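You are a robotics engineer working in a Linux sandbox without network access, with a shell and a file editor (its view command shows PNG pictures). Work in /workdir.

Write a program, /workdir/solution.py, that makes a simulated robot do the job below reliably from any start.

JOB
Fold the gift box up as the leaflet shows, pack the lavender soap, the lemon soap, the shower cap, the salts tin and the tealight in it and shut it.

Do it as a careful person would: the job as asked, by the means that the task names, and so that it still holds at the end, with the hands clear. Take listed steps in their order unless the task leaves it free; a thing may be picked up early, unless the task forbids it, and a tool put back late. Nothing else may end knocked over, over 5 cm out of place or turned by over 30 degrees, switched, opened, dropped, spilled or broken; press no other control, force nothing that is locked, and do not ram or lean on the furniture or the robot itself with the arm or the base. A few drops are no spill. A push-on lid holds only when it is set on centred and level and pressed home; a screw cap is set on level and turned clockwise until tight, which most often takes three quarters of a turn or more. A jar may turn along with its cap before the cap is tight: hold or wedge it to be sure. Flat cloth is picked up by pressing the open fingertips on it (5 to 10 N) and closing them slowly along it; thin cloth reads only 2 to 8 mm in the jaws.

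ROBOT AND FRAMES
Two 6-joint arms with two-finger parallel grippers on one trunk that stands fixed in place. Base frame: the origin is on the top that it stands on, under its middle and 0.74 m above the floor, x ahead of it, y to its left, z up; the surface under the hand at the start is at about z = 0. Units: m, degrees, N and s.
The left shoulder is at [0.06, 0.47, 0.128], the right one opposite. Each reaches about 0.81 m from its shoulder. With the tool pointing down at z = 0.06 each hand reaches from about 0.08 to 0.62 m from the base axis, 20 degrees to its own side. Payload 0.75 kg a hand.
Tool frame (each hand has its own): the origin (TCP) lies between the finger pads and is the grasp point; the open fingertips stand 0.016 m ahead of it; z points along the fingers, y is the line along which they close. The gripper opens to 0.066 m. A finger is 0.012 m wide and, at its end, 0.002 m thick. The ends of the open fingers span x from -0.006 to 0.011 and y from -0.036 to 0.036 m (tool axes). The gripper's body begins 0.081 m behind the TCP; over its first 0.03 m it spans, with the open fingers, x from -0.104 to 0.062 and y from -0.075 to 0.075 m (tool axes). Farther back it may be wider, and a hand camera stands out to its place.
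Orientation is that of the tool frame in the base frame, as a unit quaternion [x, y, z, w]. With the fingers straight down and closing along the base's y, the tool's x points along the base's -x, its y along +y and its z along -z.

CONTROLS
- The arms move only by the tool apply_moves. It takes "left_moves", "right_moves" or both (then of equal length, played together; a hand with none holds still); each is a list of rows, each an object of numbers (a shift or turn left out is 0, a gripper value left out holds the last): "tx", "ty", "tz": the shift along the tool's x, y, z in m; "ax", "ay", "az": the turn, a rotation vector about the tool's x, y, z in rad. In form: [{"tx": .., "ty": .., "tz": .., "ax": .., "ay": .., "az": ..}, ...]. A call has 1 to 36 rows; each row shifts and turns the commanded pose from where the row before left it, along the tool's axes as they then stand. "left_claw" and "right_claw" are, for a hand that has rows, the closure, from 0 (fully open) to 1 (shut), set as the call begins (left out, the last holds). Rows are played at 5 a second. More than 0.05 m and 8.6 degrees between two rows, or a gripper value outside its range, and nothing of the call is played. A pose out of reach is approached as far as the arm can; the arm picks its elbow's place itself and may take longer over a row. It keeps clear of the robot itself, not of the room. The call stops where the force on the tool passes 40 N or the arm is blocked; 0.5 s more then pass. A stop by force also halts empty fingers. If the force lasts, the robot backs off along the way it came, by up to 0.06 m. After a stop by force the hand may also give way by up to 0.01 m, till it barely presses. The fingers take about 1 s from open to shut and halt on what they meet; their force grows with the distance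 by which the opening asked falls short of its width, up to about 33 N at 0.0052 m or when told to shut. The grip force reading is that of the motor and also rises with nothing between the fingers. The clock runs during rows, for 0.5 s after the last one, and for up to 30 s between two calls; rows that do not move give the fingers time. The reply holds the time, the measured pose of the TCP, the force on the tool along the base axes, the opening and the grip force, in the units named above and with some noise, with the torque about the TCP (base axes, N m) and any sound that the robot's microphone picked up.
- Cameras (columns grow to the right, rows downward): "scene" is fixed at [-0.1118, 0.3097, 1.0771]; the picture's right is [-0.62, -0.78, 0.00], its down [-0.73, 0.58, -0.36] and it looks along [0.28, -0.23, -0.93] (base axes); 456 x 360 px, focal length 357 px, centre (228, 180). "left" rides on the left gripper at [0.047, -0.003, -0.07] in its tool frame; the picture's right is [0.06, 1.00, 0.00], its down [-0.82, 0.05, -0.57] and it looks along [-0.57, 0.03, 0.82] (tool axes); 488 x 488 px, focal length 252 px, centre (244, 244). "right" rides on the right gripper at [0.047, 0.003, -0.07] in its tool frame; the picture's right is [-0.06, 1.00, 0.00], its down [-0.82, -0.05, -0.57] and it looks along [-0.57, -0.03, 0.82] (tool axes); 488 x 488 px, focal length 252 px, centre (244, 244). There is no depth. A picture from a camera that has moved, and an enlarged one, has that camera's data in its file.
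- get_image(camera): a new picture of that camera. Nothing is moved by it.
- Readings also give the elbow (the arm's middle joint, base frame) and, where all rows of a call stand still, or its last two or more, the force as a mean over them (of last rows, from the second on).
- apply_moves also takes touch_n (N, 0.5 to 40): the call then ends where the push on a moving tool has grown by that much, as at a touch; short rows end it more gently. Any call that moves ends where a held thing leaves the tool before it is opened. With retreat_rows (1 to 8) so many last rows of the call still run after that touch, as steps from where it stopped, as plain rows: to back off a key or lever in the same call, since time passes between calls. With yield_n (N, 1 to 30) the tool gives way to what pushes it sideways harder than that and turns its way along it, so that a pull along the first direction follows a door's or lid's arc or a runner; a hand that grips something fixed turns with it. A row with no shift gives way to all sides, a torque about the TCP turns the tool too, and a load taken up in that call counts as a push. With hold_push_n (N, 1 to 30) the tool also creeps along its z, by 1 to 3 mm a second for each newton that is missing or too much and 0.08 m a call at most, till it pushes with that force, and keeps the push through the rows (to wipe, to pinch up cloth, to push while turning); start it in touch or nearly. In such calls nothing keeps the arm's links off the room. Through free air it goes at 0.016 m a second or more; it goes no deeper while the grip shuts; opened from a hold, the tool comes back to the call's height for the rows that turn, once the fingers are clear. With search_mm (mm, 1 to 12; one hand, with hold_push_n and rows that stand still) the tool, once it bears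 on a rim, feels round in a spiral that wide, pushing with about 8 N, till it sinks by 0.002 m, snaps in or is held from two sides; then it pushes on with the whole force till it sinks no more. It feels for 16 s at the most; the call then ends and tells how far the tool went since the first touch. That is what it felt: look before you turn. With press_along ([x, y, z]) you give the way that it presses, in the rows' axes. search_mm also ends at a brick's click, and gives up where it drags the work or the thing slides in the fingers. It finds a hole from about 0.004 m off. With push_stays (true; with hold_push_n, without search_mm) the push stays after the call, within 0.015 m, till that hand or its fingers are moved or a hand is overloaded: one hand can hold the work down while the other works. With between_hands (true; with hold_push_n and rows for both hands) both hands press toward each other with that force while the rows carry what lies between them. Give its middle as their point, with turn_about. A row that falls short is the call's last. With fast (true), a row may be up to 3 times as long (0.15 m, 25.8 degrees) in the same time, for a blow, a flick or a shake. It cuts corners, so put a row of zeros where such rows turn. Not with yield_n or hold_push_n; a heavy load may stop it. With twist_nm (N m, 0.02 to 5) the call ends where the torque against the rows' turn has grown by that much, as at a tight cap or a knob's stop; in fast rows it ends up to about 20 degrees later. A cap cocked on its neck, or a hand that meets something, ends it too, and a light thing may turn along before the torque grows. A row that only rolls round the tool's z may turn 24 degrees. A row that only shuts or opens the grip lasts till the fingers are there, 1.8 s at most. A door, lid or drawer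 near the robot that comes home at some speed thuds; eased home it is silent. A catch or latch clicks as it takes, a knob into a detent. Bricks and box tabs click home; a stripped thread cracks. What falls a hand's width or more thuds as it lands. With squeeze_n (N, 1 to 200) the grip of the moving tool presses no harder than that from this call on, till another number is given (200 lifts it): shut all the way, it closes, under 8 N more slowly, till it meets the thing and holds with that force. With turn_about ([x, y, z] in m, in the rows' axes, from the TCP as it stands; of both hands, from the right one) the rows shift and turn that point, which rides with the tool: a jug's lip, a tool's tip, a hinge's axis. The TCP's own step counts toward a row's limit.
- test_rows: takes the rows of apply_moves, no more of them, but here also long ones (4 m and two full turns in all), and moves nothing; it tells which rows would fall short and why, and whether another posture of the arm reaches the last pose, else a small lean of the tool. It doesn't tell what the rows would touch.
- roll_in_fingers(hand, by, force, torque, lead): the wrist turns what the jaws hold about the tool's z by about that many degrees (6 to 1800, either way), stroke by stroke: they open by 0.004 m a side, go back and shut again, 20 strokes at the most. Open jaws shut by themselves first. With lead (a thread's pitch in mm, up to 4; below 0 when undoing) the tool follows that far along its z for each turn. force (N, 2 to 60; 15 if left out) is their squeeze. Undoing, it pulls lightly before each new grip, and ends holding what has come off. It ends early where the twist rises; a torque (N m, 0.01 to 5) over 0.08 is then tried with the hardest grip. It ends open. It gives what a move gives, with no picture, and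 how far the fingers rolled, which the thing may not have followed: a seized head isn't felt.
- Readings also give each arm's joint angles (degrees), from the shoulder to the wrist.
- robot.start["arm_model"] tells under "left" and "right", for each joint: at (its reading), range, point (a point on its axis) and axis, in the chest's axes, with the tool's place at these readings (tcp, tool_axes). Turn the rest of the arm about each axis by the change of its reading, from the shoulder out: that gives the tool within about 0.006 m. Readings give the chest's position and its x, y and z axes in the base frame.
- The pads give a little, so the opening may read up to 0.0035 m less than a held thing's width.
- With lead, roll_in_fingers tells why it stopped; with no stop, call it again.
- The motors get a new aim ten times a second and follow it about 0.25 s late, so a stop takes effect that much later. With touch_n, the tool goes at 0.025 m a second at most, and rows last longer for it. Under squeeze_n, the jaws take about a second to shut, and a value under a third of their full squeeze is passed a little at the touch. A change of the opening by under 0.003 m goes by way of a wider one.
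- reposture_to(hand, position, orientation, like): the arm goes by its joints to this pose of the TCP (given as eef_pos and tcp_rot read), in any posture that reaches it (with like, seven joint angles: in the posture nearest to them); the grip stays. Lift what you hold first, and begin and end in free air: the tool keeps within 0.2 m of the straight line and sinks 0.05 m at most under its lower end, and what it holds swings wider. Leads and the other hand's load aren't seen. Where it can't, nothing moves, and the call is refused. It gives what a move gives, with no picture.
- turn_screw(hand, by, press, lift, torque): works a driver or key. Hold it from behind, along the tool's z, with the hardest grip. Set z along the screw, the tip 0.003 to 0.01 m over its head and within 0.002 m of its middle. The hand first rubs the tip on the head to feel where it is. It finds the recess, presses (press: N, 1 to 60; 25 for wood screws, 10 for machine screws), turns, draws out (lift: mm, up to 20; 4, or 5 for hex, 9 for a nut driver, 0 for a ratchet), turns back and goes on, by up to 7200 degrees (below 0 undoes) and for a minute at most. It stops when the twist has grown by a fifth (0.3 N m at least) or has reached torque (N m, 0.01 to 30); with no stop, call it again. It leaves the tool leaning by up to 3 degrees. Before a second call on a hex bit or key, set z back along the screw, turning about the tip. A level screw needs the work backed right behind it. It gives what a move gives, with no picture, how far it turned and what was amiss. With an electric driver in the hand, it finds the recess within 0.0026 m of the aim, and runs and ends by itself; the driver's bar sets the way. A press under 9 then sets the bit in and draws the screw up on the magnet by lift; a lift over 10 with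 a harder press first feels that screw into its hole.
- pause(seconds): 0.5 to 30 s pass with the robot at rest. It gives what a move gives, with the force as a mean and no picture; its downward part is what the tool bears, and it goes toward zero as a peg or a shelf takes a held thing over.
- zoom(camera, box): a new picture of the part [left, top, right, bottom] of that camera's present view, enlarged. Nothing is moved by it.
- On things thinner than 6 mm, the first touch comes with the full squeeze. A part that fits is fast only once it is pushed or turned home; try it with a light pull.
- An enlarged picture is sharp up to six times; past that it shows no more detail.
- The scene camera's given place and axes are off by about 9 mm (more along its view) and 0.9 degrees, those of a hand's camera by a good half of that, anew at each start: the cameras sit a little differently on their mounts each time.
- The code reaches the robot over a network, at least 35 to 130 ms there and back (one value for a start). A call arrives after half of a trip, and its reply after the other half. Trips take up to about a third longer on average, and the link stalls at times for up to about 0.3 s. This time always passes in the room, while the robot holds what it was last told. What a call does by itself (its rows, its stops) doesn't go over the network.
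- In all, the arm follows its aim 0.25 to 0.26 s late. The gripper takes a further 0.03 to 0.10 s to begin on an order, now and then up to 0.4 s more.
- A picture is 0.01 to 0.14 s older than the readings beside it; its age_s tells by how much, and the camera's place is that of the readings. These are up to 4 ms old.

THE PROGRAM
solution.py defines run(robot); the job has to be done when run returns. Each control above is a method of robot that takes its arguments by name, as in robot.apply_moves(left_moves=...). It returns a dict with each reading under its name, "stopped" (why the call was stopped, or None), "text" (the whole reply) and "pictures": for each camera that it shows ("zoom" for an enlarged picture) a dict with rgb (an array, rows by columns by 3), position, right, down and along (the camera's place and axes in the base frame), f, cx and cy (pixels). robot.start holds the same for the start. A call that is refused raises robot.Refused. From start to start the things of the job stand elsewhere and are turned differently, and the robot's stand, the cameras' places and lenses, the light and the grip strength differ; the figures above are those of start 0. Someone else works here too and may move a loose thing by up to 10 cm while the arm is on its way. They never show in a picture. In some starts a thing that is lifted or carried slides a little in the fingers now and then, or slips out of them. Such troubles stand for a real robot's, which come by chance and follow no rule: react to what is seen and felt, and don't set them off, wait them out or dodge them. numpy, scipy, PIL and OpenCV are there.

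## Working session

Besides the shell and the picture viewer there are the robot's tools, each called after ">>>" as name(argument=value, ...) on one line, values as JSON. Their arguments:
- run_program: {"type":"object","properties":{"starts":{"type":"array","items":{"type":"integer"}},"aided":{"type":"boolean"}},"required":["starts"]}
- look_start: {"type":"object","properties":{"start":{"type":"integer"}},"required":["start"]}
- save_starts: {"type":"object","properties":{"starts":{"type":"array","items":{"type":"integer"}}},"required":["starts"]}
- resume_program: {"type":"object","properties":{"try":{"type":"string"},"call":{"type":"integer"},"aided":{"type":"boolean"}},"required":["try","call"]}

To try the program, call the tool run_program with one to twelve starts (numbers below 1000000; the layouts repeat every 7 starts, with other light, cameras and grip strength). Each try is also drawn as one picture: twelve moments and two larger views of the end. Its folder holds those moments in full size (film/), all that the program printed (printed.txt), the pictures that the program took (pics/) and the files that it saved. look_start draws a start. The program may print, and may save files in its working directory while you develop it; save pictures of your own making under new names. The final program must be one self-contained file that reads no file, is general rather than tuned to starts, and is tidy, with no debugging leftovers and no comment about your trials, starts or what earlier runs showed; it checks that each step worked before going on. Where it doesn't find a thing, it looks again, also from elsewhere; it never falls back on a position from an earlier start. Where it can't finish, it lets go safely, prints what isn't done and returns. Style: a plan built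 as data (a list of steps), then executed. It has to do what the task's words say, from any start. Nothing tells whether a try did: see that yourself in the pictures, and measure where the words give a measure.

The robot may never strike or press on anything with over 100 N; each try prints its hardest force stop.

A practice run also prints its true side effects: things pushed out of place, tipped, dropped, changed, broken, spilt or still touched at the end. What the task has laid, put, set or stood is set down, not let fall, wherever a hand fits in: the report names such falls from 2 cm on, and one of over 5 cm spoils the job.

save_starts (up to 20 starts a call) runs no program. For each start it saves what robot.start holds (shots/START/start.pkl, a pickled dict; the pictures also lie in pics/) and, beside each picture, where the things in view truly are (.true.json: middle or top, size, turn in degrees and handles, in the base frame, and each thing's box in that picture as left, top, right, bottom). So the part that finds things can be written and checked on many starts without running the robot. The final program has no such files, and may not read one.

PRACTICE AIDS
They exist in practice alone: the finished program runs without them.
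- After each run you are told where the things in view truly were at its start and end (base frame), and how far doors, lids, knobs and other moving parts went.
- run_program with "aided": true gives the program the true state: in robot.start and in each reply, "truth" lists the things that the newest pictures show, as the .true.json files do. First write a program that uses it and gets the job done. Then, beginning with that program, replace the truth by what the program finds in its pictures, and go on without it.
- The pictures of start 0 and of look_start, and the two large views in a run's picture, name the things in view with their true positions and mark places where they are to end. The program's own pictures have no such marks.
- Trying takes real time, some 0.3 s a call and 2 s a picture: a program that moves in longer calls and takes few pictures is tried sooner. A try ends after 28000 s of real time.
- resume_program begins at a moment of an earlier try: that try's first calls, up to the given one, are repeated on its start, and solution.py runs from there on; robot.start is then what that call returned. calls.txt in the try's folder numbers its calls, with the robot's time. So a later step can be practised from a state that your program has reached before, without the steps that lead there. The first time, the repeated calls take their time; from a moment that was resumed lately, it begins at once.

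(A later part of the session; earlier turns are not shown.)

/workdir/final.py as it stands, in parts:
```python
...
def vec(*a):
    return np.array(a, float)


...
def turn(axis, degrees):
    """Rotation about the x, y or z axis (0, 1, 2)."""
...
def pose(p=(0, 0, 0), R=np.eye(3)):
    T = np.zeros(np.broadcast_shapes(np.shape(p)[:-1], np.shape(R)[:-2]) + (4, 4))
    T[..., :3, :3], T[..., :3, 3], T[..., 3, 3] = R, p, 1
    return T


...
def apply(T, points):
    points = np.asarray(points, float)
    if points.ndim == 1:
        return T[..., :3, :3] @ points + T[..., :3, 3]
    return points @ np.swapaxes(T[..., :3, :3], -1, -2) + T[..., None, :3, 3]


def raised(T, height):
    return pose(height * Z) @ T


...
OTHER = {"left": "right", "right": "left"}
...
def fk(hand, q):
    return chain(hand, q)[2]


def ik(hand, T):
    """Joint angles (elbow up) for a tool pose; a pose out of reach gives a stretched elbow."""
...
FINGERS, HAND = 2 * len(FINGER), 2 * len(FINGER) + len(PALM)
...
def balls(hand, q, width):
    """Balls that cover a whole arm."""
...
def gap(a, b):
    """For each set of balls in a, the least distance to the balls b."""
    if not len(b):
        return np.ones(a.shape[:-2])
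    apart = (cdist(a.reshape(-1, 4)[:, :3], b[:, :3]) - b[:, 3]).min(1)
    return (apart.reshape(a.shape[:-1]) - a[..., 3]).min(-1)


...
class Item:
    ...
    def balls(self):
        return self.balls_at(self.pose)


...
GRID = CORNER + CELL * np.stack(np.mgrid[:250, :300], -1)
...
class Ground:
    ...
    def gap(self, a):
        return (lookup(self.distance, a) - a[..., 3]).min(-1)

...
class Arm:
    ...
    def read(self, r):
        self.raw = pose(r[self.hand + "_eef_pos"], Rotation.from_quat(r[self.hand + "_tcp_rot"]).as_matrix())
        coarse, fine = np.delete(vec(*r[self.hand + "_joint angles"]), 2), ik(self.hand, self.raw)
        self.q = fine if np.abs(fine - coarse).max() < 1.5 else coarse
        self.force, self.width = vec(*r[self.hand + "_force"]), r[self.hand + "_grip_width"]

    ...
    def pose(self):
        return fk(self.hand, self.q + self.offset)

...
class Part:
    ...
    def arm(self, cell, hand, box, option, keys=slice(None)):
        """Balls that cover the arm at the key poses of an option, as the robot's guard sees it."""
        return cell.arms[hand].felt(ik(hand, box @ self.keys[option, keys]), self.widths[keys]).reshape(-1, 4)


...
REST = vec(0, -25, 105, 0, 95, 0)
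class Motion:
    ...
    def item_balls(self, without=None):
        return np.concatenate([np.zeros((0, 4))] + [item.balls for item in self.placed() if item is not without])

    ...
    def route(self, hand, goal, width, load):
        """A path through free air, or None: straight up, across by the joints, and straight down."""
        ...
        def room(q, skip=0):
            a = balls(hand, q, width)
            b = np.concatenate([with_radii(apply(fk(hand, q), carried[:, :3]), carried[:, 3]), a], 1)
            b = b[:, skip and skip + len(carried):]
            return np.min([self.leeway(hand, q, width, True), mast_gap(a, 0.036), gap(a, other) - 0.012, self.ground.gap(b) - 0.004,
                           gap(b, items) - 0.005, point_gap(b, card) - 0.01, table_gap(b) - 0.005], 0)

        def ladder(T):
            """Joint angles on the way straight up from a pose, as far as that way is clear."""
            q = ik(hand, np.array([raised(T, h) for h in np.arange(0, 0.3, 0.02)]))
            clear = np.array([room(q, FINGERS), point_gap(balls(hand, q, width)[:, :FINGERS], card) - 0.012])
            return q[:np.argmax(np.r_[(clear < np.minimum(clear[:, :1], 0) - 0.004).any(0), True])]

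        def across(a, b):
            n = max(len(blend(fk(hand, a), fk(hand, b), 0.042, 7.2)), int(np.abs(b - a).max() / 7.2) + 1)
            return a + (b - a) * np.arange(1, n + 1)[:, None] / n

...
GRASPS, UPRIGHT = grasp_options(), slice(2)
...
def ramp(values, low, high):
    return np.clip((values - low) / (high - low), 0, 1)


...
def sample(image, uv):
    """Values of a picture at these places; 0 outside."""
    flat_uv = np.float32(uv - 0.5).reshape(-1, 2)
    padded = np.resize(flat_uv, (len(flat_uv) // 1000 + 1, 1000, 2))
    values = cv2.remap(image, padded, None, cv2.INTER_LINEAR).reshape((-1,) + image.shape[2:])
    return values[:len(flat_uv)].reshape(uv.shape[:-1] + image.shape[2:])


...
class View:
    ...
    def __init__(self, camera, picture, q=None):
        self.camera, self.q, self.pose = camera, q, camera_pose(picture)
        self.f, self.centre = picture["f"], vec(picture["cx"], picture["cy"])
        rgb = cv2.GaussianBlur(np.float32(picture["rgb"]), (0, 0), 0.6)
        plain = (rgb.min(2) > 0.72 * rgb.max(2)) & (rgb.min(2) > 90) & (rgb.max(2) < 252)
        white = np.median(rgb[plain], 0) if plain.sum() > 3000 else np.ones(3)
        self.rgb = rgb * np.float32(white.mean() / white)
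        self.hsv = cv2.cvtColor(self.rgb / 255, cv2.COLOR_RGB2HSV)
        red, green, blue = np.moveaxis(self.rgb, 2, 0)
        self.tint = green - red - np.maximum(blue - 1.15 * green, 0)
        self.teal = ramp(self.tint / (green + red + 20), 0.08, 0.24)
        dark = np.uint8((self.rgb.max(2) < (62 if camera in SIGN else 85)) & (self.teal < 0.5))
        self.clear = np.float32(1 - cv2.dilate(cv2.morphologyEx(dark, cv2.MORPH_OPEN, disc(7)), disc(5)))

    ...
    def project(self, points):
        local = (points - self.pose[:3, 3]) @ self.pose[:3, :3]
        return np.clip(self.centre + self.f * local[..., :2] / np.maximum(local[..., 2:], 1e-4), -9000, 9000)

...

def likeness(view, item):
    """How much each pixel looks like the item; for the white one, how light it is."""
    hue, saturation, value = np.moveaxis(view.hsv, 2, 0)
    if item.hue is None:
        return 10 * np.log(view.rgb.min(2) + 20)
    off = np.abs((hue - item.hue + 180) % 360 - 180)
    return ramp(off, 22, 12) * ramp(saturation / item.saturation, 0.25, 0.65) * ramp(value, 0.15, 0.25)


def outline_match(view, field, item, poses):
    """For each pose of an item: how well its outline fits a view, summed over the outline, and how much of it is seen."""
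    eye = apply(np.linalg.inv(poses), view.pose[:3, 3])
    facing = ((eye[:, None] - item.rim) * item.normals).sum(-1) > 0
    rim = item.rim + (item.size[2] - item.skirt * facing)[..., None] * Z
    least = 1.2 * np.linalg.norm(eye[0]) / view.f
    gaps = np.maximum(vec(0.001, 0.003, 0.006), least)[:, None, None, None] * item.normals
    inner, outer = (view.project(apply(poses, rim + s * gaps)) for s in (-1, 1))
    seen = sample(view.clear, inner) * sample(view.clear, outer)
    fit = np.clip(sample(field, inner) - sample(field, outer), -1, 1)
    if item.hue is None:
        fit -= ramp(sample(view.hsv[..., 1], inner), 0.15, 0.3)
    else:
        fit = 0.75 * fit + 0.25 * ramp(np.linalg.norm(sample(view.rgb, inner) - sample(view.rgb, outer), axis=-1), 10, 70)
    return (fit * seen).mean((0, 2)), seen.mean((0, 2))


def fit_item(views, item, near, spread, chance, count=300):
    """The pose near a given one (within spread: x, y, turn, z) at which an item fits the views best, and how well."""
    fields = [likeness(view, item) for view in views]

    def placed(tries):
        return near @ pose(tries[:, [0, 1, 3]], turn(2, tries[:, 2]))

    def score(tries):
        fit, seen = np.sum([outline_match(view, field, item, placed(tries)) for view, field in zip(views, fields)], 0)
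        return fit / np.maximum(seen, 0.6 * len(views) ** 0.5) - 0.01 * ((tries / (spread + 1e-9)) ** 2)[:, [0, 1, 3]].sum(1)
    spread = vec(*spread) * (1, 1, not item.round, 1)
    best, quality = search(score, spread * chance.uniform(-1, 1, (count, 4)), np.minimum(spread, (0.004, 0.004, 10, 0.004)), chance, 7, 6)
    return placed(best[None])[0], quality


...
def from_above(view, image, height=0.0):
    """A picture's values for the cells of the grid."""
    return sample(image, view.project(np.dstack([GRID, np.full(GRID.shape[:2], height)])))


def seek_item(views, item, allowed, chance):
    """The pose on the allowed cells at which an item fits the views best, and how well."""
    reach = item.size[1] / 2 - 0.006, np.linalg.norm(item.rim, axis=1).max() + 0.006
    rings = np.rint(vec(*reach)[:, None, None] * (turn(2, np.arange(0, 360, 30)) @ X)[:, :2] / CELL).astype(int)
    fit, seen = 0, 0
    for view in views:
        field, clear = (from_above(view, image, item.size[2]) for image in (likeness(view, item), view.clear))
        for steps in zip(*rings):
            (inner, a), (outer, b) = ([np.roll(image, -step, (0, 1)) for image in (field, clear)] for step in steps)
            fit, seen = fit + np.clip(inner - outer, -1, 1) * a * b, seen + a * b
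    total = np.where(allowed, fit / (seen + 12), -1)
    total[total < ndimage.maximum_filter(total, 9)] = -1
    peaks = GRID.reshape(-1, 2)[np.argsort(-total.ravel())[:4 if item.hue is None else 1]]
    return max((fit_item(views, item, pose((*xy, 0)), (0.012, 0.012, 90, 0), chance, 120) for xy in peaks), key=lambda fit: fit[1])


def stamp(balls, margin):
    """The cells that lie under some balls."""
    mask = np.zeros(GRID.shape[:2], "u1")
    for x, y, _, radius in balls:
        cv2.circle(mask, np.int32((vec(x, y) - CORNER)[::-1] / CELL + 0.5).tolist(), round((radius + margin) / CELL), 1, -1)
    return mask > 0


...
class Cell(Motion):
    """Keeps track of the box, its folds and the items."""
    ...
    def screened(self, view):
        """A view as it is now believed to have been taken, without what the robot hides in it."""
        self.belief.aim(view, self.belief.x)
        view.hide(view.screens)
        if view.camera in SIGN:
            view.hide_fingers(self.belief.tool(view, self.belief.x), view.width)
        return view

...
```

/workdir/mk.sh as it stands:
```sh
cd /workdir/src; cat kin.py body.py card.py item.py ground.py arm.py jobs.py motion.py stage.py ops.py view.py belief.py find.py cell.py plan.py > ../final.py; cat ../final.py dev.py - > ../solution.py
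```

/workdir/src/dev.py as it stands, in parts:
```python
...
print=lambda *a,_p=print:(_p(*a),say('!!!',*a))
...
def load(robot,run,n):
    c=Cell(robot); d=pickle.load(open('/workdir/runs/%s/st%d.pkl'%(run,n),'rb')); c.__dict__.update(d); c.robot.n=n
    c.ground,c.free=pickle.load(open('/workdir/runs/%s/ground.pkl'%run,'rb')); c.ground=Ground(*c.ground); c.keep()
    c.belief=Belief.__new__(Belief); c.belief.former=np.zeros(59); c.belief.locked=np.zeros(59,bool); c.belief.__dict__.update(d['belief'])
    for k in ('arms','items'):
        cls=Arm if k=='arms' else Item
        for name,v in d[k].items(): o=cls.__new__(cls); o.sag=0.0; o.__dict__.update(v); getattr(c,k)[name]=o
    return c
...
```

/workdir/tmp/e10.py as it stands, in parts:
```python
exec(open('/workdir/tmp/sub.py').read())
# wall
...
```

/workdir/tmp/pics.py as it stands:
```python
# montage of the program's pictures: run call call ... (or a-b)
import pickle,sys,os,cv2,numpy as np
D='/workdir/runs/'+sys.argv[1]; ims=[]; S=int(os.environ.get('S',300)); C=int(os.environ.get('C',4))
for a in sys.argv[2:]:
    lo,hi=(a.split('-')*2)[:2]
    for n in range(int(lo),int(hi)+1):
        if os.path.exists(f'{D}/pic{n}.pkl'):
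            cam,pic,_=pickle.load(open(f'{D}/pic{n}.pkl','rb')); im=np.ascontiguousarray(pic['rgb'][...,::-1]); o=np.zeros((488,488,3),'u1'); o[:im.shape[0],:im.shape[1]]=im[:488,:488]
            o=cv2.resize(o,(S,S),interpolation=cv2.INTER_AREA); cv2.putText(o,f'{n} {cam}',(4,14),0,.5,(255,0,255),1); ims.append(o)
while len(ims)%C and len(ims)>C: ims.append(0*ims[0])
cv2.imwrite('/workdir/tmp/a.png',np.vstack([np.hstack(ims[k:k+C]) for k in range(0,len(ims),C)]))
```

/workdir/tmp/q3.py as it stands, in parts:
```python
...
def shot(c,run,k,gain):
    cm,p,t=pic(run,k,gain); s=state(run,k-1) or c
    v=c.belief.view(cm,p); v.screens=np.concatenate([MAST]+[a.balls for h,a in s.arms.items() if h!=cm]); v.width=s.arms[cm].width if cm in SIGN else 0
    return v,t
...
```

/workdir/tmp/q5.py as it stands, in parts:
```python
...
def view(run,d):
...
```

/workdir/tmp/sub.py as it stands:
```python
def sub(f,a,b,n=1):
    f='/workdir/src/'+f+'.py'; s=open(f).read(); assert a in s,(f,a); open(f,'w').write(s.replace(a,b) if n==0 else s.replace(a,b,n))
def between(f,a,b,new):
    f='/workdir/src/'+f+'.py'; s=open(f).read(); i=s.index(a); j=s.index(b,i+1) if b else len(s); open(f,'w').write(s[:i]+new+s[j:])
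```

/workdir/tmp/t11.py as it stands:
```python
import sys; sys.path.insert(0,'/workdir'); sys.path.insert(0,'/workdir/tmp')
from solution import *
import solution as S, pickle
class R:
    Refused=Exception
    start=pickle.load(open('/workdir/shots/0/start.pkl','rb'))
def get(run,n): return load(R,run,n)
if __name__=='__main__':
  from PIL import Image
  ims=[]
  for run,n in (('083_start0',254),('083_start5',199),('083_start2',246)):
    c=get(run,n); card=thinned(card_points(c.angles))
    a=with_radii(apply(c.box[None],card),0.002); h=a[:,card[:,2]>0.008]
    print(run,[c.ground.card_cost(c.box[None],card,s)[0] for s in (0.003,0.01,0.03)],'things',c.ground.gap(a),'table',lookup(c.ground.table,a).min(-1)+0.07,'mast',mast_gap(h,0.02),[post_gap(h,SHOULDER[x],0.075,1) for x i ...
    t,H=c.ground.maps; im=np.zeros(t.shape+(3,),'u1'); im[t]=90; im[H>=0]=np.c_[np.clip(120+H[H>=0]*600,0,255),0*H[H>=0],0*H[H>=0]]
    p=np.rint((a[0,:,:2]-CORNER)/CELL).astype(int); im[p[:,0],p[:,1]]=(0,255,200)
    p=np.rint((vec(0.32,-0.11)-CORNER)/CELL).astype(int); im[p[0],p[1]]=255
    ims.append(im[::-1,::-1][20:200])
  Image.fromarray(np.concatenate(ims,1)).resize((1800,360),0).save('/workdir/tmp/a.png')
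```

```bash
cd /workdir && cat > tmp/e11.py <<'E'
exec(open('/workdir/tmp/sub.py').read())
sub('view','''        plain = (rgb.min(2) > 0.72 * rgb.max(2)) & (rgb.min(2) > 90) & (rgb.max(2) < 252)
        white = np.median(rgb[plain], 0) if plain.sum() > 3000 else np.ones(3)
        self.rgb = rgb * np.float32(white.mean() / white)
''','''        plain = (rgb.min(2) > 0.72 * rgb.max(2)) & (rgb.min(2) > 90)
        white = np.median(rgb[plain], 0) if plain.sum() > 3000 else np.ones(3)
        self.top = np.float32(250 * white.mean() / white.max())  # where the picture is too bright to show more
        self.rgb = np.minimum(rgb * np.float32(white.mean() / white), self.top)
''')
between('find','def likeness(','def fit_item(','''def likeness(view, item):
    """How much each pixel looks like the item, whose colour pales where it is too bright; for the white one, how light it is."""
    hue, saturation, value = np.moveaxis(view.hsv, 2, 0)
    if item.hue is None:
        return 10 * np.log(view.rgb.min(2) + 20)
    colour = cv2.cvtColor(np.float32([[(item.hue, item.saturation, 1)]]), cv2.COLOR_HSV2RGB)
    gain = np.where(view.rgb.max(2) < view.top, 1, view.rgb.min(2) / colour.min())
    due = cv2.cvtColor(np.minimum(gain[..., None] * colour, view.top) / 255, cv2.COLOR_RGB2HSV)
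    off = np.abs((hue - due[..., 0] + 180) % 360 - 180)
    return ramp(off, 22, 12) * ramp(saturation / np.maximum(due[..., 1], 0.08), 0.25, 0.65) * ramp(value, 0.15, 0.25)


def outline_match(view, field, item, poses):
    """For each pose of an item: how well its outline fits a view, summed over the outline, and how much of it is seen."""
    eye = apply(np.linalg.inv(poses), view.pose[:3, 3])
    facing = ((eye[:, None] - item.rim) * item.normals).sum(-1) > 0
    rim = item.rim + (item.size[2] - item.skirt * facing)[..., None] * Z
    least = 1.2 * np.linalg.norm(eye[0]) / view.f
    gaps = np.maximum(vec(0.001, 0.003, 0.006), least)[:, None, None, None] * item.normals
    inner, outer = (view.project(apply(poses, rim + s * gaps)) for s in (-1, 1))
    within, without = sample(view.rgb, inner), sample(view.rgb, outer)
    seen = sample(view.clear, inner) * sample(view.clear, outer) * (1 - GL * (np.minimum(within, without).min(-1) > view.top - 2))
    fit = np.clip(sample(field, inner) - sample(field, outer), -1, 1)
    if item.hue is None:
        middle = sample(field, view.project(apply(poses, 0.4 * item.rim + item.size[2] * Z)))
        fit -= ramp(sample(view.hsv[..., 1], inner), 0.15, 0.3) + FL * ramp(np.abs(sample(field, inner[1]) - middle), F0, F1)
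    else:
        fit = 0.75 * fit + 0.25 * ramp(np.linalg.norm(within - without, axis=-1), 10, 70)
    return (fit * seen).mean((0, 2)), seen.mean((0, 2))


GL, FL, F0, F1 = 0.9, 1, 0.3, 1.3


''')
E
python3 tmp/e11.py; sh mk.sh </dev/null; export OMP_NUM_THREADS=1 OPENBLAS_NUM_THREADS=1
time (python3 tmp/q5.py A 0 "tea sho"; python3 tmp/q5.py B 0 "tea sho"; python3 tmp/q5.py B 1.1 "tea sho lav lem sal")
```

```text
A 0.0 tea true -1.00[38] 0.76[37] 0.76[32] 0.77[33] 0.78[30] med 0.83 | false 0.55[28 [-51, -159]] 0.50[38 [25, 68]] 0.46[31 [21, 77]] | shift 
A 0.0 sho true 0.71[38] 0.72[29] 0.74[40] 0.75[36] 0.77[31] med 0.79 | false 0.48[28 [230, -366]] 0.48[42 [230, -367]] 0.45[37 [192, -434]] | shift 
B 0.0 tea true 0.51[38:916,4] 0.54[38:672,4] 0.56[38:570,4] 0.58[38:646,4] 0.79[34:447,0] med 0.94 | false 0.55[40 79] 0.53[40 90] 0.49[28 251] | shift 7
B 0.0 sho true 0.55[34:420,3] 0.62[32:472,2] 0.64[41:421,5] 0.68[38:527,3] 0.69[39:438,3] med 0.94 | false 0.44[40 536] 0.43[39 438] 0.43[32 472] | shift 14
B 1.1 tea true 0.72[33:162,6] 0.74[27:182,0] 0.75[27:193,1] 0.76[39:476,1] 0.78[36:188,1] med 0.86 | false 0.65[34 148] 0.64[41 154] 0.62[33 173] | shift 6
B 1.1 sho true 0.23[39:438,8] 0.24[33:482,15] 0.25[30:596,15] 0.31[28:415,7] 0.33[42:409,11] med 0.48 | false 0.47[37 596] 0.45[32 472] 0.44[27 417] | shift 18
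B 1.1 lav true 0.80[34:405,2] 0.85[31:515,4] 0.86[37:280,4] 0.87[31:504,2] 0.87[39:381,3] med 0.91 | false 0.56[29 360] 0.52[30 305] 0.51[33 160] | shift 13
B 1.1 lem true 0.81[39:409,1] 0.81[39:398,0] 0.86[30:103,3] 0.87[33:237,1] 0.88[33:248,0] med 0.98 | false 0.60[37 115] 0.58[31 181] 0.58[32 417] | shift 6
B 1.1 sal true 0.83[37:179,1] 0.83[37:189,1] 0.88[41:125,2] 0.89[41:136,0] 0.92[35:256,1] med 0.99 | false 0.26[37 179] 0.25[30 220] 0.23[36 63] | shift 3
real	2m48.289s
user	5m8.962s
sys	0m8.115s
```

```bash
cd /workdir && cat > tmp/e12.py <<'E'
exec(open('/workdir/tmp/sub.py').read())
sub('view','''        self.hsv = cv2''','''        self.glare = np.float32(self.rgb.min(2) > self.top - 2)
        self.hsv = cv2''')
sub('find','''    within, without = sample(view.rgb, inner), sample(view.rgb, outer)
    seen = sample(view.clear, inner) * sample(view.clear, outer) * (1 - GL * (np.minimum(within, without).min(-1) > view.top - 2))
''','''    seen = sample(view.clear, inner) * sample(view.clear, outer) * (1 - 0.9 * sample(view.glare, inner) * sample(view.glare, outer))
''')
sub('find','FL * ramp(np.abs(sample(field, inner[1]) - middle), F0, F1)','ramp(np.abs(sample(field, inner[1]) - middle), 0.3, 1.3)')
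sub('find','np.linalg.norm(within - without, axis=-1)','np.linalg.norm(sample(view.rgb, inner) - sample(view.rgb, outer), axis=-1)')
sub('find','''GL, FL, F0, F1 = 0.9, 1, 0.3, 1.3


''','')
sub('find','''        field, clear = (from_above(view, image, item.size[2]) for image in (likeness(view, item), view.clear))
        for steps in zip(*rings):
            (inner, a), (outer, b) = ([np.roll(image, -step, (0, 1)) for image in (field, clear)] for step in steps)
            fit, seen = fit + np.clip(inner - outer, -1, 1) * a * b, seen + a * b
''','''        maps = np.array([from_above(view, image, item.size[2]) for image in (likeness(view, item), view.clear, view.glare)])
        for steps in zip(*rings):
            inner, outer = (np.roll(maps, -step, (1, 2)) for step in steps)
            weight = inner[1] * outer[1] * (1 - 0.9 * inner[2] * outer[2])
            fit, seen = fit + np.clip(inner[0] - outer[0], -1, 1) * weight, seen + weight
''')
sub('find','[:4 if item.hue is None else 1]','[:8 if item.hue is None else 2]')
E
python3 tmp/e12.py; sh mk.sh </dev/null; export OMP_NUM_THREADS=1 OPENBLAS_NUM_THREADS=1
time (python3 tmp/q5.py A 0 "tea lem sal"; python3 tmp/q5.py AA 1.1 "tea sho lav")
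```

```text
A 0.0 tea true 0.76[37] 0.76[32] 0.77[33] 0.78[30] 0.79[39] med 0.84 | false 0.55[28 [-52, -158]] 0.50[38 [-114, 69]] 0.46[31 [21, 77]] | shift 
A 0.0 lem true 0.85[40] 0.86[37] 0.87[28] 0.88[42] 0.88[36] med 0.89 | false 0.76[34 [78, 287]] 0.70[27 [80, 287]] 0.64[41 [80, 284]] | shift 
A 0.0 sal true 0.89[34] 0.90[31] 0.91[40] 0.92[38] 0.92[29] med 0.94 | false 0.86[28 [146, -264]] 0.60[37 [206, -81]] 0.58[31 [75, 104]] | shift 
AA 1.1 tea true 0.80[29] 0.82[36] 0.84[27] 0.86[33] 0.86[41] med 0.88 | false 0.62[42 [-2, -208]] 0.58[41 [300, -361]] 0.56[28 [-51, -155]] | shift 
AA 1.1 sho true 0.58[33] 0.59[36] 0.61[30] 0.63[28] 0.64[42] med 0.67 | false 0.54[34 [240, 417]] 0.51[29 [202, 506]] 0.43[41 [233, 413]] | shift 
AA 1.1 lav true 0.72[28] 0.74[35] 0.76[33] 0.78[37] 0.79[36] med 0.80 | false 0.47[42 [-2, -269]] 0.45[37 [69, -303]] 0.45[29 [263, 397]] | shift 
real	4m19.701s
user	7m59.196s
sys	0m19.956s
```

```bash
cd /workdir && grep -n "left the tool" -B12 -A8 runs/089_start19/log.txt | cut -c1-170 | head -50;  grep -c SEARCH runs/089_start19/log.txt
```

```text
619- * 533 scene x1 0.95 box 188 49 165 e(2 0 0.1) 0s
620-  534 l t1211 at 1 120 39 err 0.1 -0.7 0.7 F -1 4 -1 w0.0 s2    
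621-  534 r t1211 at 57 269 36 err 0.5 -0.5 -1.6 F 0 -1 -1 w0.1 s1    
622- * 535 left x1 0.86 box 188 48 165 e(3 0 0.0) 0s
623-PART salts tin pack 535 t1211 real1591  box 188 48 165 e(3 0 0.0)
624-GRASP salts tin right to 159 85
625-  536 r t1217 at -317 264 64 err 3.4 0.4 -0.8 F 1 0 1 w65.7     
626- * sees True 0.83 sal(1 -2 0 0)
627-  538 r t1220 at -320 264 34 err 0.8 0.4 -1.5 F 1 0 0 w65.7     
628-  539 r t1221 at -321 264 6 err 0.7 0.7 1.3 F 2 0 2 w65.7 s1    
629-  540 r t1224 at -323 262 7 err -1.2 -1.5 2 F 1 0 0 w48.7 s1    
630-  541 l t1230 at -4 -435 270 err -2.6 2.5 8 F -1 1 0 w0.0 s2    
631:  542 r t1232 at -300 197 219 err -338.6 225.3 146.3 F -5 -4 2 w20.7  stopped in row 11 (right hand): the held thing left the tool; the commanded pose is now the meas
632-  543 r t1234 at -302 207 232 err -1.3 10.1 13.2 F -3 -5 2 w0.0     
633-  544 r t1236 at -303 206 233 err -2.1 9.1 14.2 F 0 -1 -1 w65.8     
634-SEARCH salts tin sal(-3 57 0 0)
635-  548 l t1243 at -64 -264 299 err -3.4 3.2 -0.8 F 2 -1 -2 w65.9     
636-  550 r t1250 at -207 306 315 err 4.2 13.2 15.2 F -1 0 0 w65.8     
637-  553 l t1255 at 18 -191 302 err -1.4 3.3 -1.8 F -1 3 2 w65.9     
638-  555 r t1260 at -106 270 304 err -0.5 0.3 0.3 F -1 -2 2 w65.8     
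639-  557 l t1264 at 82 -155 302 err 0.6 1.5 -1.9 F -1 2 0 w65.9     
17
```

```bash
cd /workdir && cat src/body.py; grep -n "def fk" -B3 -A60 src/kin.py | head -130
```

```text
# ---------------------------------------------------------------- clearance
FINGER = np.array([(0.002, 0.002, 0.011, 0.006), (0, 0.006, -0.004, 0.010), (-0.003, 0.011, -0.026, 0.016),
                   (-0.016, 0.016, -0.055, 0.016), (0.016, 0.016, -0.058, 0.016)])
PALM = np.array([(0, 0.045, -0.112, 0.034), (0, -0.045, -0.112, 0.034), (0, 0, -0.118, 0.04),
                 (-0.072, 0, -0.11, 0.035), (0.047, 0, -0.078, 0.02), (0, 0, -0.16, 0.042), (0, 0, -0.2, 0.045)])
FINGERS, HAND = 2 * len(FINGER), 2 * len(FINGER) + len(PALM)
MAST_FOOT, MAST_LEAN = vec(0.033, 0, 0), vec(-0.33, 0, 1)
PLINTHS = [((0, 0), 0.055)] + [(SHOULDER[hand][:2], 0.11) for hand in SIGN]


def with_radii(centres, radii):
    return np.concatenate([centres, np.broadcast_to(np.reshape(radii, (-1, 1)), centres.shape[:-1] + (1,))], -1)


def hand_balls(T, width):
    """Balls (x, y, z, radius) that cover a hand: the fingers first, then the palm."""
    local = np.r_[FINGER, FINGER * (1, -1, 1, 1), PALM]
    spread = np.r_[[Y] * len(FINGER), [-Y] * len(FINGER), 0 * PALM[:, :3]] * np.asarray(width)[..., None, None] / 2
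    return with_radii(apply(T, local[:, :3] + spread), local[:, 3])


def balls(hand, q, width):
    """Balls that cover a whole arm."""
    points, _, T = chain(hand, q)
    shoulder, elbow, wrist = (points[..., None, k, :] for k in (1, 2, 3))
    return np.concatenate([hand_balls(T, width),
                           with_radii(wrist + np.linspace(0.2, 1, 5)[:, None] * (elbow - wrist), 0.042),
                           with_radii(elbow + np.linspace(0.25, 0.75, 3)[:, None] * (shoulder - elbow), 0.05)], -2)


def gap(a, b):
    """For each set of balls in a, the least distance to the balls b."""
    if not len(b):
        return np.ones(a.shape[:-2])
    apart = (cdist(a.reshape(-1, 4)[:, :3], b[:, :3]) - b[:, 3]).min(1)
    return (apart.reshape(a.shape[:-1]) - a[..., 3]).min(-1)


def point_gap(a, points):
    """For each set of balls, the least distance to some points, up to 5 cm."""
    if not len(points):
        return np.ones(a.shape[:-2])
    return (np.minimum(cKDTree(points).query(a[..., :3], distance_upper_bound=0.1)[0], 0.1) - a[..., 3]).min(-1)


def post_gap(a, xy, radius, top):
    """For each set of balls, the least distance to an upright cylinder."""
    out, up = np.hypot(a[..., 0] - xy[0], a[..., 1] - xy[1]) - radius, a[..., 2] - top
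    return (np.where((out > 0) & (up > 0), np.hypot(out, up), np.maximum(out, up)) - a[..., 3]).min(-1)


def mast_gap(a, radius):
    """For each set of balls, the least distance to the leaning mast of the scene camera."""
    off = a[..., :3] - MAST_FOOT - a[..., 2:3] * MAST_LEAN
    return (np.hypot(0.95 * off[..., 0], off[..., 1]) - radius - a[..., 3]).min(-1)


def table_gap(a):
    return (a[..., 2] - a[..., 3]).min(-1)


def joint_room(q):
    """Room left to the joint limits (a degree counts as 2 mm), and till the wrist is over the shoulder."""
    wrist = 0.06 * cos(q[..., 1]) + 0.3 * sin(q[..., 1]) + 0.3 * sin(q[..., 1] + q[..., 2])
    return np.minimum(0.002 * np.minimum(q - LOW, HIGH - q).min(-1), wrist - 0.07)


def own_gap(hand, q, a):
    """Room left to the joint limits, the arm's base and the mast."""
    base = SHOULDER[hand][:2]
    return np.min([joint_room(q), mast_gap(a, 0.029), post_gap(a, (0, 0), 0.06, 0.068),
                   post_gap(a[..., :HAND, :], base, 0.12, 0.082), post_gap(a[..., :HAND, :], base, 0.08, 0.18)], 0)
116-    return points, axes, pose(wrist + 0.2 * R5[..., 2], R5 @ turn(2, s * q[5]))
117-
118-
119:def fk(hand, q):
120-    return chain(hand, q)[2]
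121-
122-
123-def ik(hand, T):
124-    """Joint angles (elbow up) for a tool pose; a pose out of reach gives a stretched elbow."""
125-    s, R = SIGN[hand], T[..., :3, :3]
126-    w = T[..., :3, 3] - 0.2 * R[..., 2] - SHOULDER[hand]
127-    upper, bend = np.hypot(0.06, 0.3), angle_of(0.06, 0.3)
128-    r, d = np.hypot(w[..., 0], w[..., 1]), np.linalg.norm(w, axis=-1)
129-
130-    def corner(a, b, c):
131-        return np.degrees(np.arccos(np.clip((a * a + b * b - c * c) / (2 * a * b), -1, 1)))
132-    q1 = s * angle_of(w[..., 1], w[..., 0])
133-    q2 = angle_of(r, w[..., 2]) - corner(upper, d, 0.3) - bend
134-    q3 = 180 - corner(upper, 0.3, d) + bend
135-    M = np.swapaxes(turn(2, s * q1) @ turn(1, q2 + q3), -1, -2) @ R
136-    return np.stack([q1, q2, q3, s * angle_of(M[..., 1, 2], M[..., 0, 2]),
137-                     np.degrees(np.arccos(np.clip(M[..., 2, 2], -1, 1))),
138-                     s * angle_of(M[..., 2, 1], -M[..., 2, 0])], -1)
139-
140-
141-def digging(hand, q, direction):
142-    """How much harder a fingertip that sticks comes to press down, for each newton that the soft arm pushes it on."""
143-    points, axes, T = chain(hand, q)
144-    levers = np.cross(axes, T[..., None, :3, 3] - points)
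145-    sink = levers[..., 2] / STIFFNESS
146-    return (sink * (levers * direction[..., None, :]).sum(-1)).sum(-1) / (sink * levers[..., 2]).sum(-1)
147-
148-
149-def aim(point, along, closing, at=(0, 0, TIP)):
150-    """Tool pose with the fingers along one direction, closing along another, and tool point `at` on a point."""
151-    z = unit(along)
152-    y = unit(closing - z * (closing @ z))
153-    R = np.c_[np.cross(y, z), y, z]
154-    return pose(point - R @ vec(*at), R)
155-
156-
157-def leaning(toward, degrees, aside=X, aside_degrees=0):
158-    """Direction of fingers that point down while the wrist leans toward a side."""
159-    return unit(-Z - toward * np.tan(np.radians(degrees)) - aside * np.tan(np.radians(aside_degrees)))
```

```bash
cd /workdir && grep -H "left the tool" runs/08[3-9]_*/log.txt | grep -v '!!!' | cut -c1-110; grep -H "slipped out\|not in the fingers" runs/08[3-9]_*/log.txt | cut -c1-110; cat > tmp/q6.py <<'E'
# replay carry routes
exec(open('/workdir/tmp/t11.py').read().split('if __name__')[0])
import os,re,time
os.chdir('/tmp'); S.say=lambda *a:0; S.Cell.keep=lambda s:0
def cases(run):
    L=open('/workdir/runs/%s/log.txt'%run).read().split('\n'); G=None
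    for k,l in enumerate(L):
        m=re.match(r'GRASP (.*) (left|right) to',l)
        if m: G=m
        w=re.match(r'  (\d+) ([lr]) t.* w(\d+)',l)
        if G and w and w[2]==G[2][0] and 30<int(w[3])<55:
            for l2 in L[k+1:k+3]:
                w2=re.match(r'  (\d+) ([lr]) t.* w(\d+)',l2)
                if w2 and w2[2]==w[2]: yield G[1],G[2],int(w[1]),int(w2[1]),l2; break
            G=None
if __name__=='__main__':
  out=[]
  for run in sys.argv[1:]:
    for name,hand,n,n2,l in cases(run):
        c=get(run,n2-1); e=get(run,n2)
        if 'stopped' in l: goal=raised(c.box@c.items[name].slot@GRASPS.keys[0,1],0.065); goal=min([goal,goal@pose(R=turn(2,180))],key=lambda T:abs(ik(hand,T)[5]-c.arms[hand].q[5]))
        else: goal=e.arms[hand].aim
        out.append((run,name,hand,n,n2,goal))
  pickle.dump(out,open('/workdir/tmp/carries.pkl','wb')); sys.stdout.write('%d\n'%len(out))
E
export OMP_NUM_THREADS=1; sed -i 's/^os.chdir(.\/tmp.); S.say=lambda \*a:0; S.Cell.keep=lambda s:0/os.chdir("\/tmp"); S.say=lambda *a:0; S.Cell.keep=lambda s:0\n_GG={}\nclass G2(S.Ground):\n    def __init__(s,t,h):\n        k=h.tobytes()\n        if k not in _GG: _GG.clear(); G0.__init__(s,t,h); _GG[k]=s.__dict__\n        s.__dict__=_GG[k]\nG0=S.Ground; S.Ground=G2/' tmp/q6.py; time python3 tmp/q6.py $(cd runs; ls -d 089_*)
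```

```text
runs/084_start8/log.txt:  358 l t794 at 170 308 64 err 217.6 270.6 -9.4 F 2 -3 0 w12.5 stopped in row 10 (left
runs/085_start13/log.txt:  342 l t795 at -273 386 47 err 101.3 -39.2 -22.8 F -1 -3 1 w13.0 stopped in row 8 (l
runs/086_start19/log.txt:  126 r t337 at -310 284 49 err 111.6 -10 -20.7 F 1 -3 0 w11.9 stopped in row 11 (rig
runs/086_start26/log.txt:  416 r t1010 at -197 138 71 err -242.9 96.5 -1.6 F -4 -6 0 w11.6 stopped in row 9 (r
runs/086_start26/log.txt:  699 r t1656 at -46 42 74 err -1.2 -0.1 1.1 F 0 0 0 w10.1 stopped in row 7 (right ha
runs/086_start26/log.txt:  712 r t1677 at -192 135 68 err -238.1 94.3 -5 F 4 2 -1 w10.8 stopped in row 12 (rig
runs/089_start19/log.txt:  542 r t1232 at -300 197 219 err -338.6 225.3 146.3 F -5 -4 2 w20.7  stopped in row 
runs/089_start26/log.txt:  177 r t440 at -255 301 39 err 155.2 -3.9 -31.1 F 0 -2 1 w11.1  stopped in row 8 (ri
runs/089_start35/log.txt:  335 r t748 at -24 56 6 err -2.3 0.8 -0.5 F -1 -2 1 w0.0 s-1 stopped in row 2 (left 
runs/089_start35/log.txt:  335 l t748 at -24 -78 14 err 0.6 0.6 5.7 F -1 1 1 w33.3  stopped in row 2 (left han
runs/089_start35/log.txt:  335 l t748 at -24 -78 14 err 0.6 0.6 5.7 F -1 1 1 w33.3  stopped in row 2 (left han
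runs/089_start38/log.txt:  479 l t1065 at -166 267 441 err -211.3 232.1 366.5 F -1 -2 5 w12.1  stopped in row 
runs/085_start17/log.txt:!!! stand the front wall up and roll it over: the lemon soap is not in the fingers
runs/086_start24/log.txt:!!! pack the five items: the lemon soap is not in the fingers
runs/087_start27/log.txt:!!! fold both sides up: the tealight is not in the fingers
runs/087_start32/log.txt:!!! pack the five items: the shower cap is not in the fingersTraceback (most recent call last):
  File "/workdir/tmp/q6.py", line 27, in <module>
    c=get(run,n2-1); e=get(run,n2)
  File "<string>", line 7, in get
  File "/workdir/solution.py", line 2639, in load
    c=Cell(robot); d=pickle.load(open('/workdir/runs/%s/st%d.pkl'%(run,n),'rb')); c.__dict__.update(d); c.robot.n=n
                                 ~~~~^^^^^^^^^^^^^^^^^^^^^^^^^^^^^^^^^^^^^^^^^^
FileNotFoundError: [Errno 2] No such file or directory: '/workdir/runs/089_start34/st374.pkl'

real	0m12.545s
user	0m7.495s
sys	0m4.843s
```

```bash
cd /workdir && export OMP_NUM_THREADS=1; python3 - <<'E'
s=open('tmp/q6.py').read()
s=s.replace("c=get(run,n2-1); e=get(run,n2)","c=get(run,n); e=get(run,n2)")
open('tmp/q6.py','w').write(s)
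E
time python3 tmp/q6.py $(cd runs; ls -d 089_*); cat > tmp/q7.py <<'E'
exec(open('/workdir/tmp/q6.py').read().split("if __name__=='__main__':\n  out")[0])
import multiprocessing as mp
def one(case):
    run,name,hand,n,n2,goal=case
    c=get(run,n); t=time.process_time(); it=c.items[name]; other=OTHER[hand]; moved=''
    path=c.route(hand,goal,c.arms[hand].width,it)
    if path is None:
        a=c.arms[other]; a.q=a.goal=REST.copy(); moved='M'; path=c.route(hand,goal,c.arms[hand].width,it)
    if path is None: return (9,run,name,n,'none',0,0,0)
    z=np.array([T[2,3]-0.021 for T in path]); tilt=max(np.degrees(np.arccos(-T[2,2])) for T in path)
    return (z.max(),run[-2:],name[:3],n,moved,len(path),(z>0.05).sum(),round(tilt),round(time.process_time()-t,1))
C=pickle.load(open('/workdir/tmp/carries.pkl','rb'))
R=mp.Pool(2).map(one,C,8)
for r in sorted(R,reverse=True)[:14]: sys.stdout.write('%.3f %s\n'%(r[0],r[1:]))
sys.stdout.write('n %d median top %.3f rows %.1f high rows %.1f cpu %.1f\n'%(len(R),np.median([r[0] for r in R]),np.mean([r[5] for r in R]),np.mean([r[6] for r in R]),np.mean([r[-1] for r in R])))
E
time python3 tmp/q7.py
```

```text
110
real	0m29.146s
user	0m20.093s
sys	0m8.913s
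/workdir/tmp/q7.py:10: RuntimeWarning: invalid value encountered in arccos
  z=np.array([T[2,3]-0.021 for T in path]); tilt=max(np.degrees(np.arccos(-T[2,2])) for T in path)
/workdir/tmp/q7.py:10: RuntimeWarning: invalid value encountered in arccos
  z=np.array([T[2,3]-0.021 for T in path]); tilt=max(np.degrees(np.arccos(-T[2,2])) for T in path)
multiprocessing.pool.RemoteTraceback: 
"""
Traceback (most recent call last):
  File "/workdir/tmp/q7.py", line 11, in one
    return (z.max(),run[-2:],name[:3],n,moved,len(path),(z>0.05).sum(),round(tilt),round(time.process_time()-t,1))
                                                                       ~~~~~^^^^^^
ValueError: cannot convert float NaN to integer
"""

The above exception was the direct cause of the following exception:

Traceback (most recent call last):
  File "/workdir/tmp/q7.py", line 13, in <module>
    R=mp.Pool(2).map(one,C,8)
ValueError: cannot convert float NaN to integer

real	0m27.276s
user	0m34.099s
sys	0m13.427s
```

```bash
cd /workdir && export OMP_NUM_THREADS=1; sed -i 's/np.arccos(-T\[2,2\])/np.arccos(min(1,-T[2,2]))/' tmp/q7.py; time python3 tmp/q7.py
```

```text
0.399 ('38', 'lem', 477, 'M', 25, np.int64(24), 26, 0.4)
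0.345 ('35', 'sho', 525, '', 26, np.int64(25), 23, 0.1)
0.296 ('38', 'lem', 490, '', 21, np.int64(20), 12, 0.3)
0.269 ('36', 'lav', 476, '', 29, np.int64(28), 20, 0.4)
0.260 ('36', 'tea', 518, '', 20, np.int64(19), 5, 0.2)
0.260 ('19', 'lem', 517, '', 22, np.int64(21), 0, 0.2)
0.249 ('36', 'sal', 504, '', 19, np.int64(18), 0, 0.2)
0.246 ('41', 'sal', 438, '', 17, np.int64(16), 0, 0.1)
0.240 ('19', 'sal', 540, 'M', 19, np.int64(18), 0, 0.2)
0.230 ('34', 'sal', 437, '', 17, np.int64(16), 0, 0.1)
0.228 ('38', 'sal', 433, '', 22, np.int64(21), 0, 0.2)
0.207 ('39', 'sal', 465, 'M', 20, np.int64(19), 0, 0.2)
0.201 ('36', 'lem', 489, '', 35, np.int64(34), 0, 0.3)
0.160 ('35', 'sal', 512, '', 17, np.int64(16), 0, 0.2)
n 110 median top 0.084 rows 14.8 high rows 11.4 cpu 0.1
real	0m28.747s
user	0m38.027s
sys	0m12.784s
```

```bash
cd /workdir && cat > tmp/e13.py <<'E'
exec(open('/workdir/tmp/sub.py').read())
between('motion','''        if gap(balls(hand, ik(hand, goal), width), other) < 0.008:''','''            stops = np.r_[up[i:i + 1], middle]''','''        def detours():
            """Rungs of both ladders, each pair with what to pass between them; a load rather goes round things than over them."""
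            for k in range(0 if load is None or not ends else 120):
                i, j = ends[self.chance.integers(min(1 + k // 12, len(ends)))]
                between, T = (up[i] + down[j]) / 2, fk(hand, (up[i] + down[j]) / 2)
                T[:3, 3] = fk(hand, np.array([up[i], down[j]]))[:, :3, 3].mean(0) + min(0.01 * k, 0.1) * self.chance.normal(size=3) * (1, 1, 0)
                yield i, j, [np.r_[ik(hand, T)[:5], between[5]]]
            for i, j in ends[:40:2] + ends[40::9]:
                yield i, j, []
            for spread in np.linspace(6, 31, 300 if ends else 0):
                i, j = ends[self.chance.integers(len(ends))]
                yield i, j, [(up[i] + down[j]) / 2 + spread * self.chance.normal((0, -0.5, 0, 0, 0, 0), (1, 1, 1, 0.5, 1, 1))]

        if gap(balls(hand, ik(hand, goal), width), other) < 0.008:
            return None
        up, down = ladder(arm.aim), ladder(goal)
        least = min(0, room(up[:1], FINGERS)[0], room(down[:1], FINGERS)[0]) - 0.003
        ends = list(itertools.product(np.flatnonzero(room(up) > least), np.flatnonzero(room(down) > least)))
        ends.sort(key=lambda e: e[0] + e[1] + 0.5 * abs(e[0] - e[1]))
        path = None
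        for i, j, via in detours():
            middle = np.concatenate([across(a, b) for a, b in zip([up[i], *via], [*via, down[j]])])
''')
E
python3 tmp/e13.py; sh mk.sh </dev/null; export OMP_NUM_THREADS=1; time python3 tmp/q7.py
```

```text
0.129 ('38', 'sho', 533, '', 27, np.int64(19), 0, 0.5)
0.129 ('39', 'sho', 441, '', 24, np.int64(18), 0, 0.5)
0.124 ('34', 'sho', 423, 'M', 22, np.int64(17), 0, 0.4)
0.123 ('41', 'sho', 424, 'M', 22, np.int64(17), 0, 0.5)
0.121 ('38', 'lav', 905, 'M', 24, np.int64(18), 0, 0.5)
0.115 ('36', 'lav', 476, '', 24, np.int64(21), 20, 0.5)
0.114 ('39', 'sal', 465, 'M', 26, np.int64(18), 0, 0.6)
0.110 ('36', 'sal', 504, '', 19, np.int64(14), 0, 1.1)
0.109 ('34', 'tea', 450, '', 17, np.int64(13), 0, 0.2)
0.109 ('41', 'tea', 451, '', 17, np.int64(13), 0, 0.2)
0.108 ('40', 'lav', 471, 'M', 14, np.int64(10), 0, 0.8)
0.108 ('37', 'tea', 615, '', 12, np.int64(9), 0, 0.6)
0.108 ('42', 'tea', 511, '', 13, np.int64(10), 0, 0.3)
0.108 ('38', 'sal', 433, '', 22, np.int64(21), 0, 0.6)
n 110 median top 0.077 rows 16.3 high rows 10.0 cpu 0.3
real	0m58.394s
user	1m9.637s
sys	0m34.195s
```

```bash
cd /workdir && python3 - <<'E'
import pickle,os
for n in range(543,570):
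    f=f'runs/089_start19/pic{n}.pkl'
    if os.path.exists(f):
        cam,p,T=pickle.load(open(f,'rb')); print(n,cam,T.get('salts tin'))
E
S=400 C=3 python3 tmp/pics.py 089_start19 545 547 551 556 561 566
```

```text
545 scene {'name': 'salts tin', 'centre': [0.422, -0.378, 0.01], 'size': [0.05, 0.05, 0.02], 'yaw': 145.0, 'tilt': 180, 'foot_top_z': [0.0, 0.02]}
546 left {'name': 'salts tin', 'centre': [0.422, -0.378, 0.01], 'size': [0.05, 0.05, 0.02], 'yaw': 145.0, 'tilt': 180, 'foot_top_z': [0.0, 0.02]}
547 right {'name': 'salts tin', 'centre': [0.422, -0.378, 0.01], 'size': [0.05, 0.05, 0.02], 'yaw': 145.0, 'tilt': 180, 'foot_top_z': [0.0, 0.02]}
549 left {'name': 'salts tin', 'centre': [0.422, -0.378, 0.01], 'size': [0.05, 0.05, 0.02], 'yaw': 145.0, 'tilt': 180, 'foot_top_z': [0.0, 0.02]}
551 right {'name': 'salts tin', 'centre': [0.422, -0.378, 0.01], 'size': [0.05, 0.05, 0.02], 'yaw': 145.0, 'tilt': 180, 'foot_top_z': [0.0, 0.02]}
552 scene {'name': 'salts tin', 'centre': [0.422, -0.378, 0.01], 'size': [0.05, 0.05, 0.02], 'yaw': 145.0, 'tilt': 180, 'foot_top_z': [0.0, 0.02]}
554 left {'name': 'salts tin', 'centre': [0.422, -0.378, 0.01], 'size': [0.05, 0.05, 0.02], 'yaw': 145.0, 'tilt': 180, 'foot_top_z': [0.0, 0.02]}
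556 right {'name': 'salts tin', 'centre': [0.422, -0.378, 0.01], 'size': [0.05, 0.05, 0.02], 'yaw': 145.0, 'tilt': 180, 'foot_top_z': [0.0, 0.02]}
558 left {'name': 'salts tin', 'centre': [0.422, -0.378, 0.01], 'size': [0.05, 0.05, 0.02], 'yaw': 145.0, 'tilt': 180, 'foot_top_z': [0.0, 0.02]}
560 right {'name': 'salts tin', 'centre': [0.422, -0.378, 0.01], 'size': [0.05, 0.05, 0.02], 'yaw': 145.0, 'tilt': 180, 'foot_top_z': [0.0, 0.02]}
561 scene {'name': 'salts tin', 'centre': [0.422, -0.378, 0.01], 'size': [0.05, 0.05, 0.02], 'yaw': 145.0, 'tilt': 180, 'foot_top_z': [0.0, 0.02]}
563 left {'name': 'salts tin', 'centre': [0.422, -0.378, 0.01], 'size': [0.05, 0.05, 0.02], 'yaw': 145.0, 'tilt': 180, 'foot_top_z': [0.0, 0.02]}
565 right {'name': 'salts tin', 'centre': [0.422, -0.378, 0.01], 'size': [0.05, 0.05, 0.02], 'yaw': 145.0, 'tilt': 180, 'foot_top_z': [0.0, 0.02]}
568 scene {'name': 'salts tin', 'centre': [0.422, -0.378, 0.01], 'size': [0.05, 0.05, 0.02], 'yaw': 145.0, 'tilt': 180, 'foot_top_z': [0.0, 0.02]}
```

View /workdir/tmp/a.png

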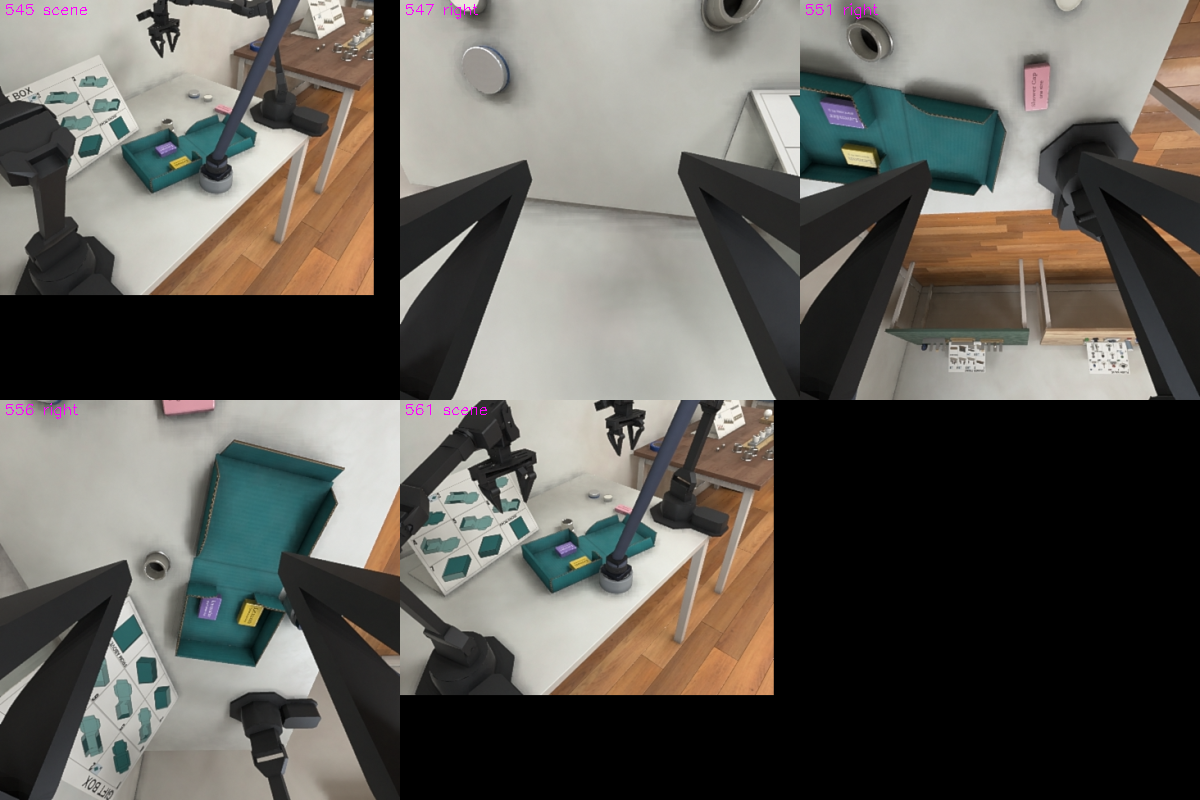

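```bash
cd /workdir && cat > tmp/q8.py <<'E'
exec(open('/workdir/tmp/q3.py').read().split("if __name__=='__main__':\n    g=")[0])
run='089_start19'; c=get(run,567)
it=c.items['salts tin']; it.hue=None; it.skirt=0
for ks in ((545,546,547),range(549,569)):
    views=[c.screened(shot(c,run,k,{})[0]) for k in ks if os.path.exists('/workdir/runs/%s/pic%d.pkl'%(run,k))]
    allowed=c.free&~stamp(c.item_balls(it),0)
    f,q=seek_item(views,it,allowed,c.chance); out(f[:2,3],q)
    f,q=seek_item(views,it,allowed&(np.linalg.norm(GRID-(0.422,-0.378),axis=-1)<0.03),c.chance); out(' true',f[:2,3],q)
    f,q=seek_item(views,it,allowed&(np.linalg.norm(GRID-(0.422,-0.378),axis=-1)>0.04),c.chance); out(' false',f[:2,3],q)
    out([(v.camera,round(fit_item([v],it,pose((0.422,-0.378,0)),(0.018,0.018,20,0),c.chance)[1],2)) for v in views])
E
OMP_NUM_THREADS=1 python3 tmp/q8.py
```

```text
[ 0.2597 -0.1168] 0.44953329982274587
 true [ 0.4221 -0.3791] 0.09397450306693113
 false [ 0.2597 -0.1168] 0.4492703671358907
[('scene', np.float64(0.05)), ('left', np.float64(-0.0)), ('right', np.float64(0.33))]
[-0.0888  0.0107] 0.2780826101213335
 true [ 0.4201 -0.3783] 0.12471919283780067
 false [-0.0888  0.0107] 0.2781410419886882
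[('left', np.float64(-0.0)), ('right', np.float64(-0.0)), ('scene', np.float64(0.12)), ('left', np.float64(0.19)), ('right', np.float64(0.01)), ('left', np.float64(-0.0)), ('right', np.float64(0.84)), ('scene', np.float64(0.18)), ('left', np.float64(-0.0)), ('right', np.float64(0.23)), ('scene', np.float64(0.02))]
```

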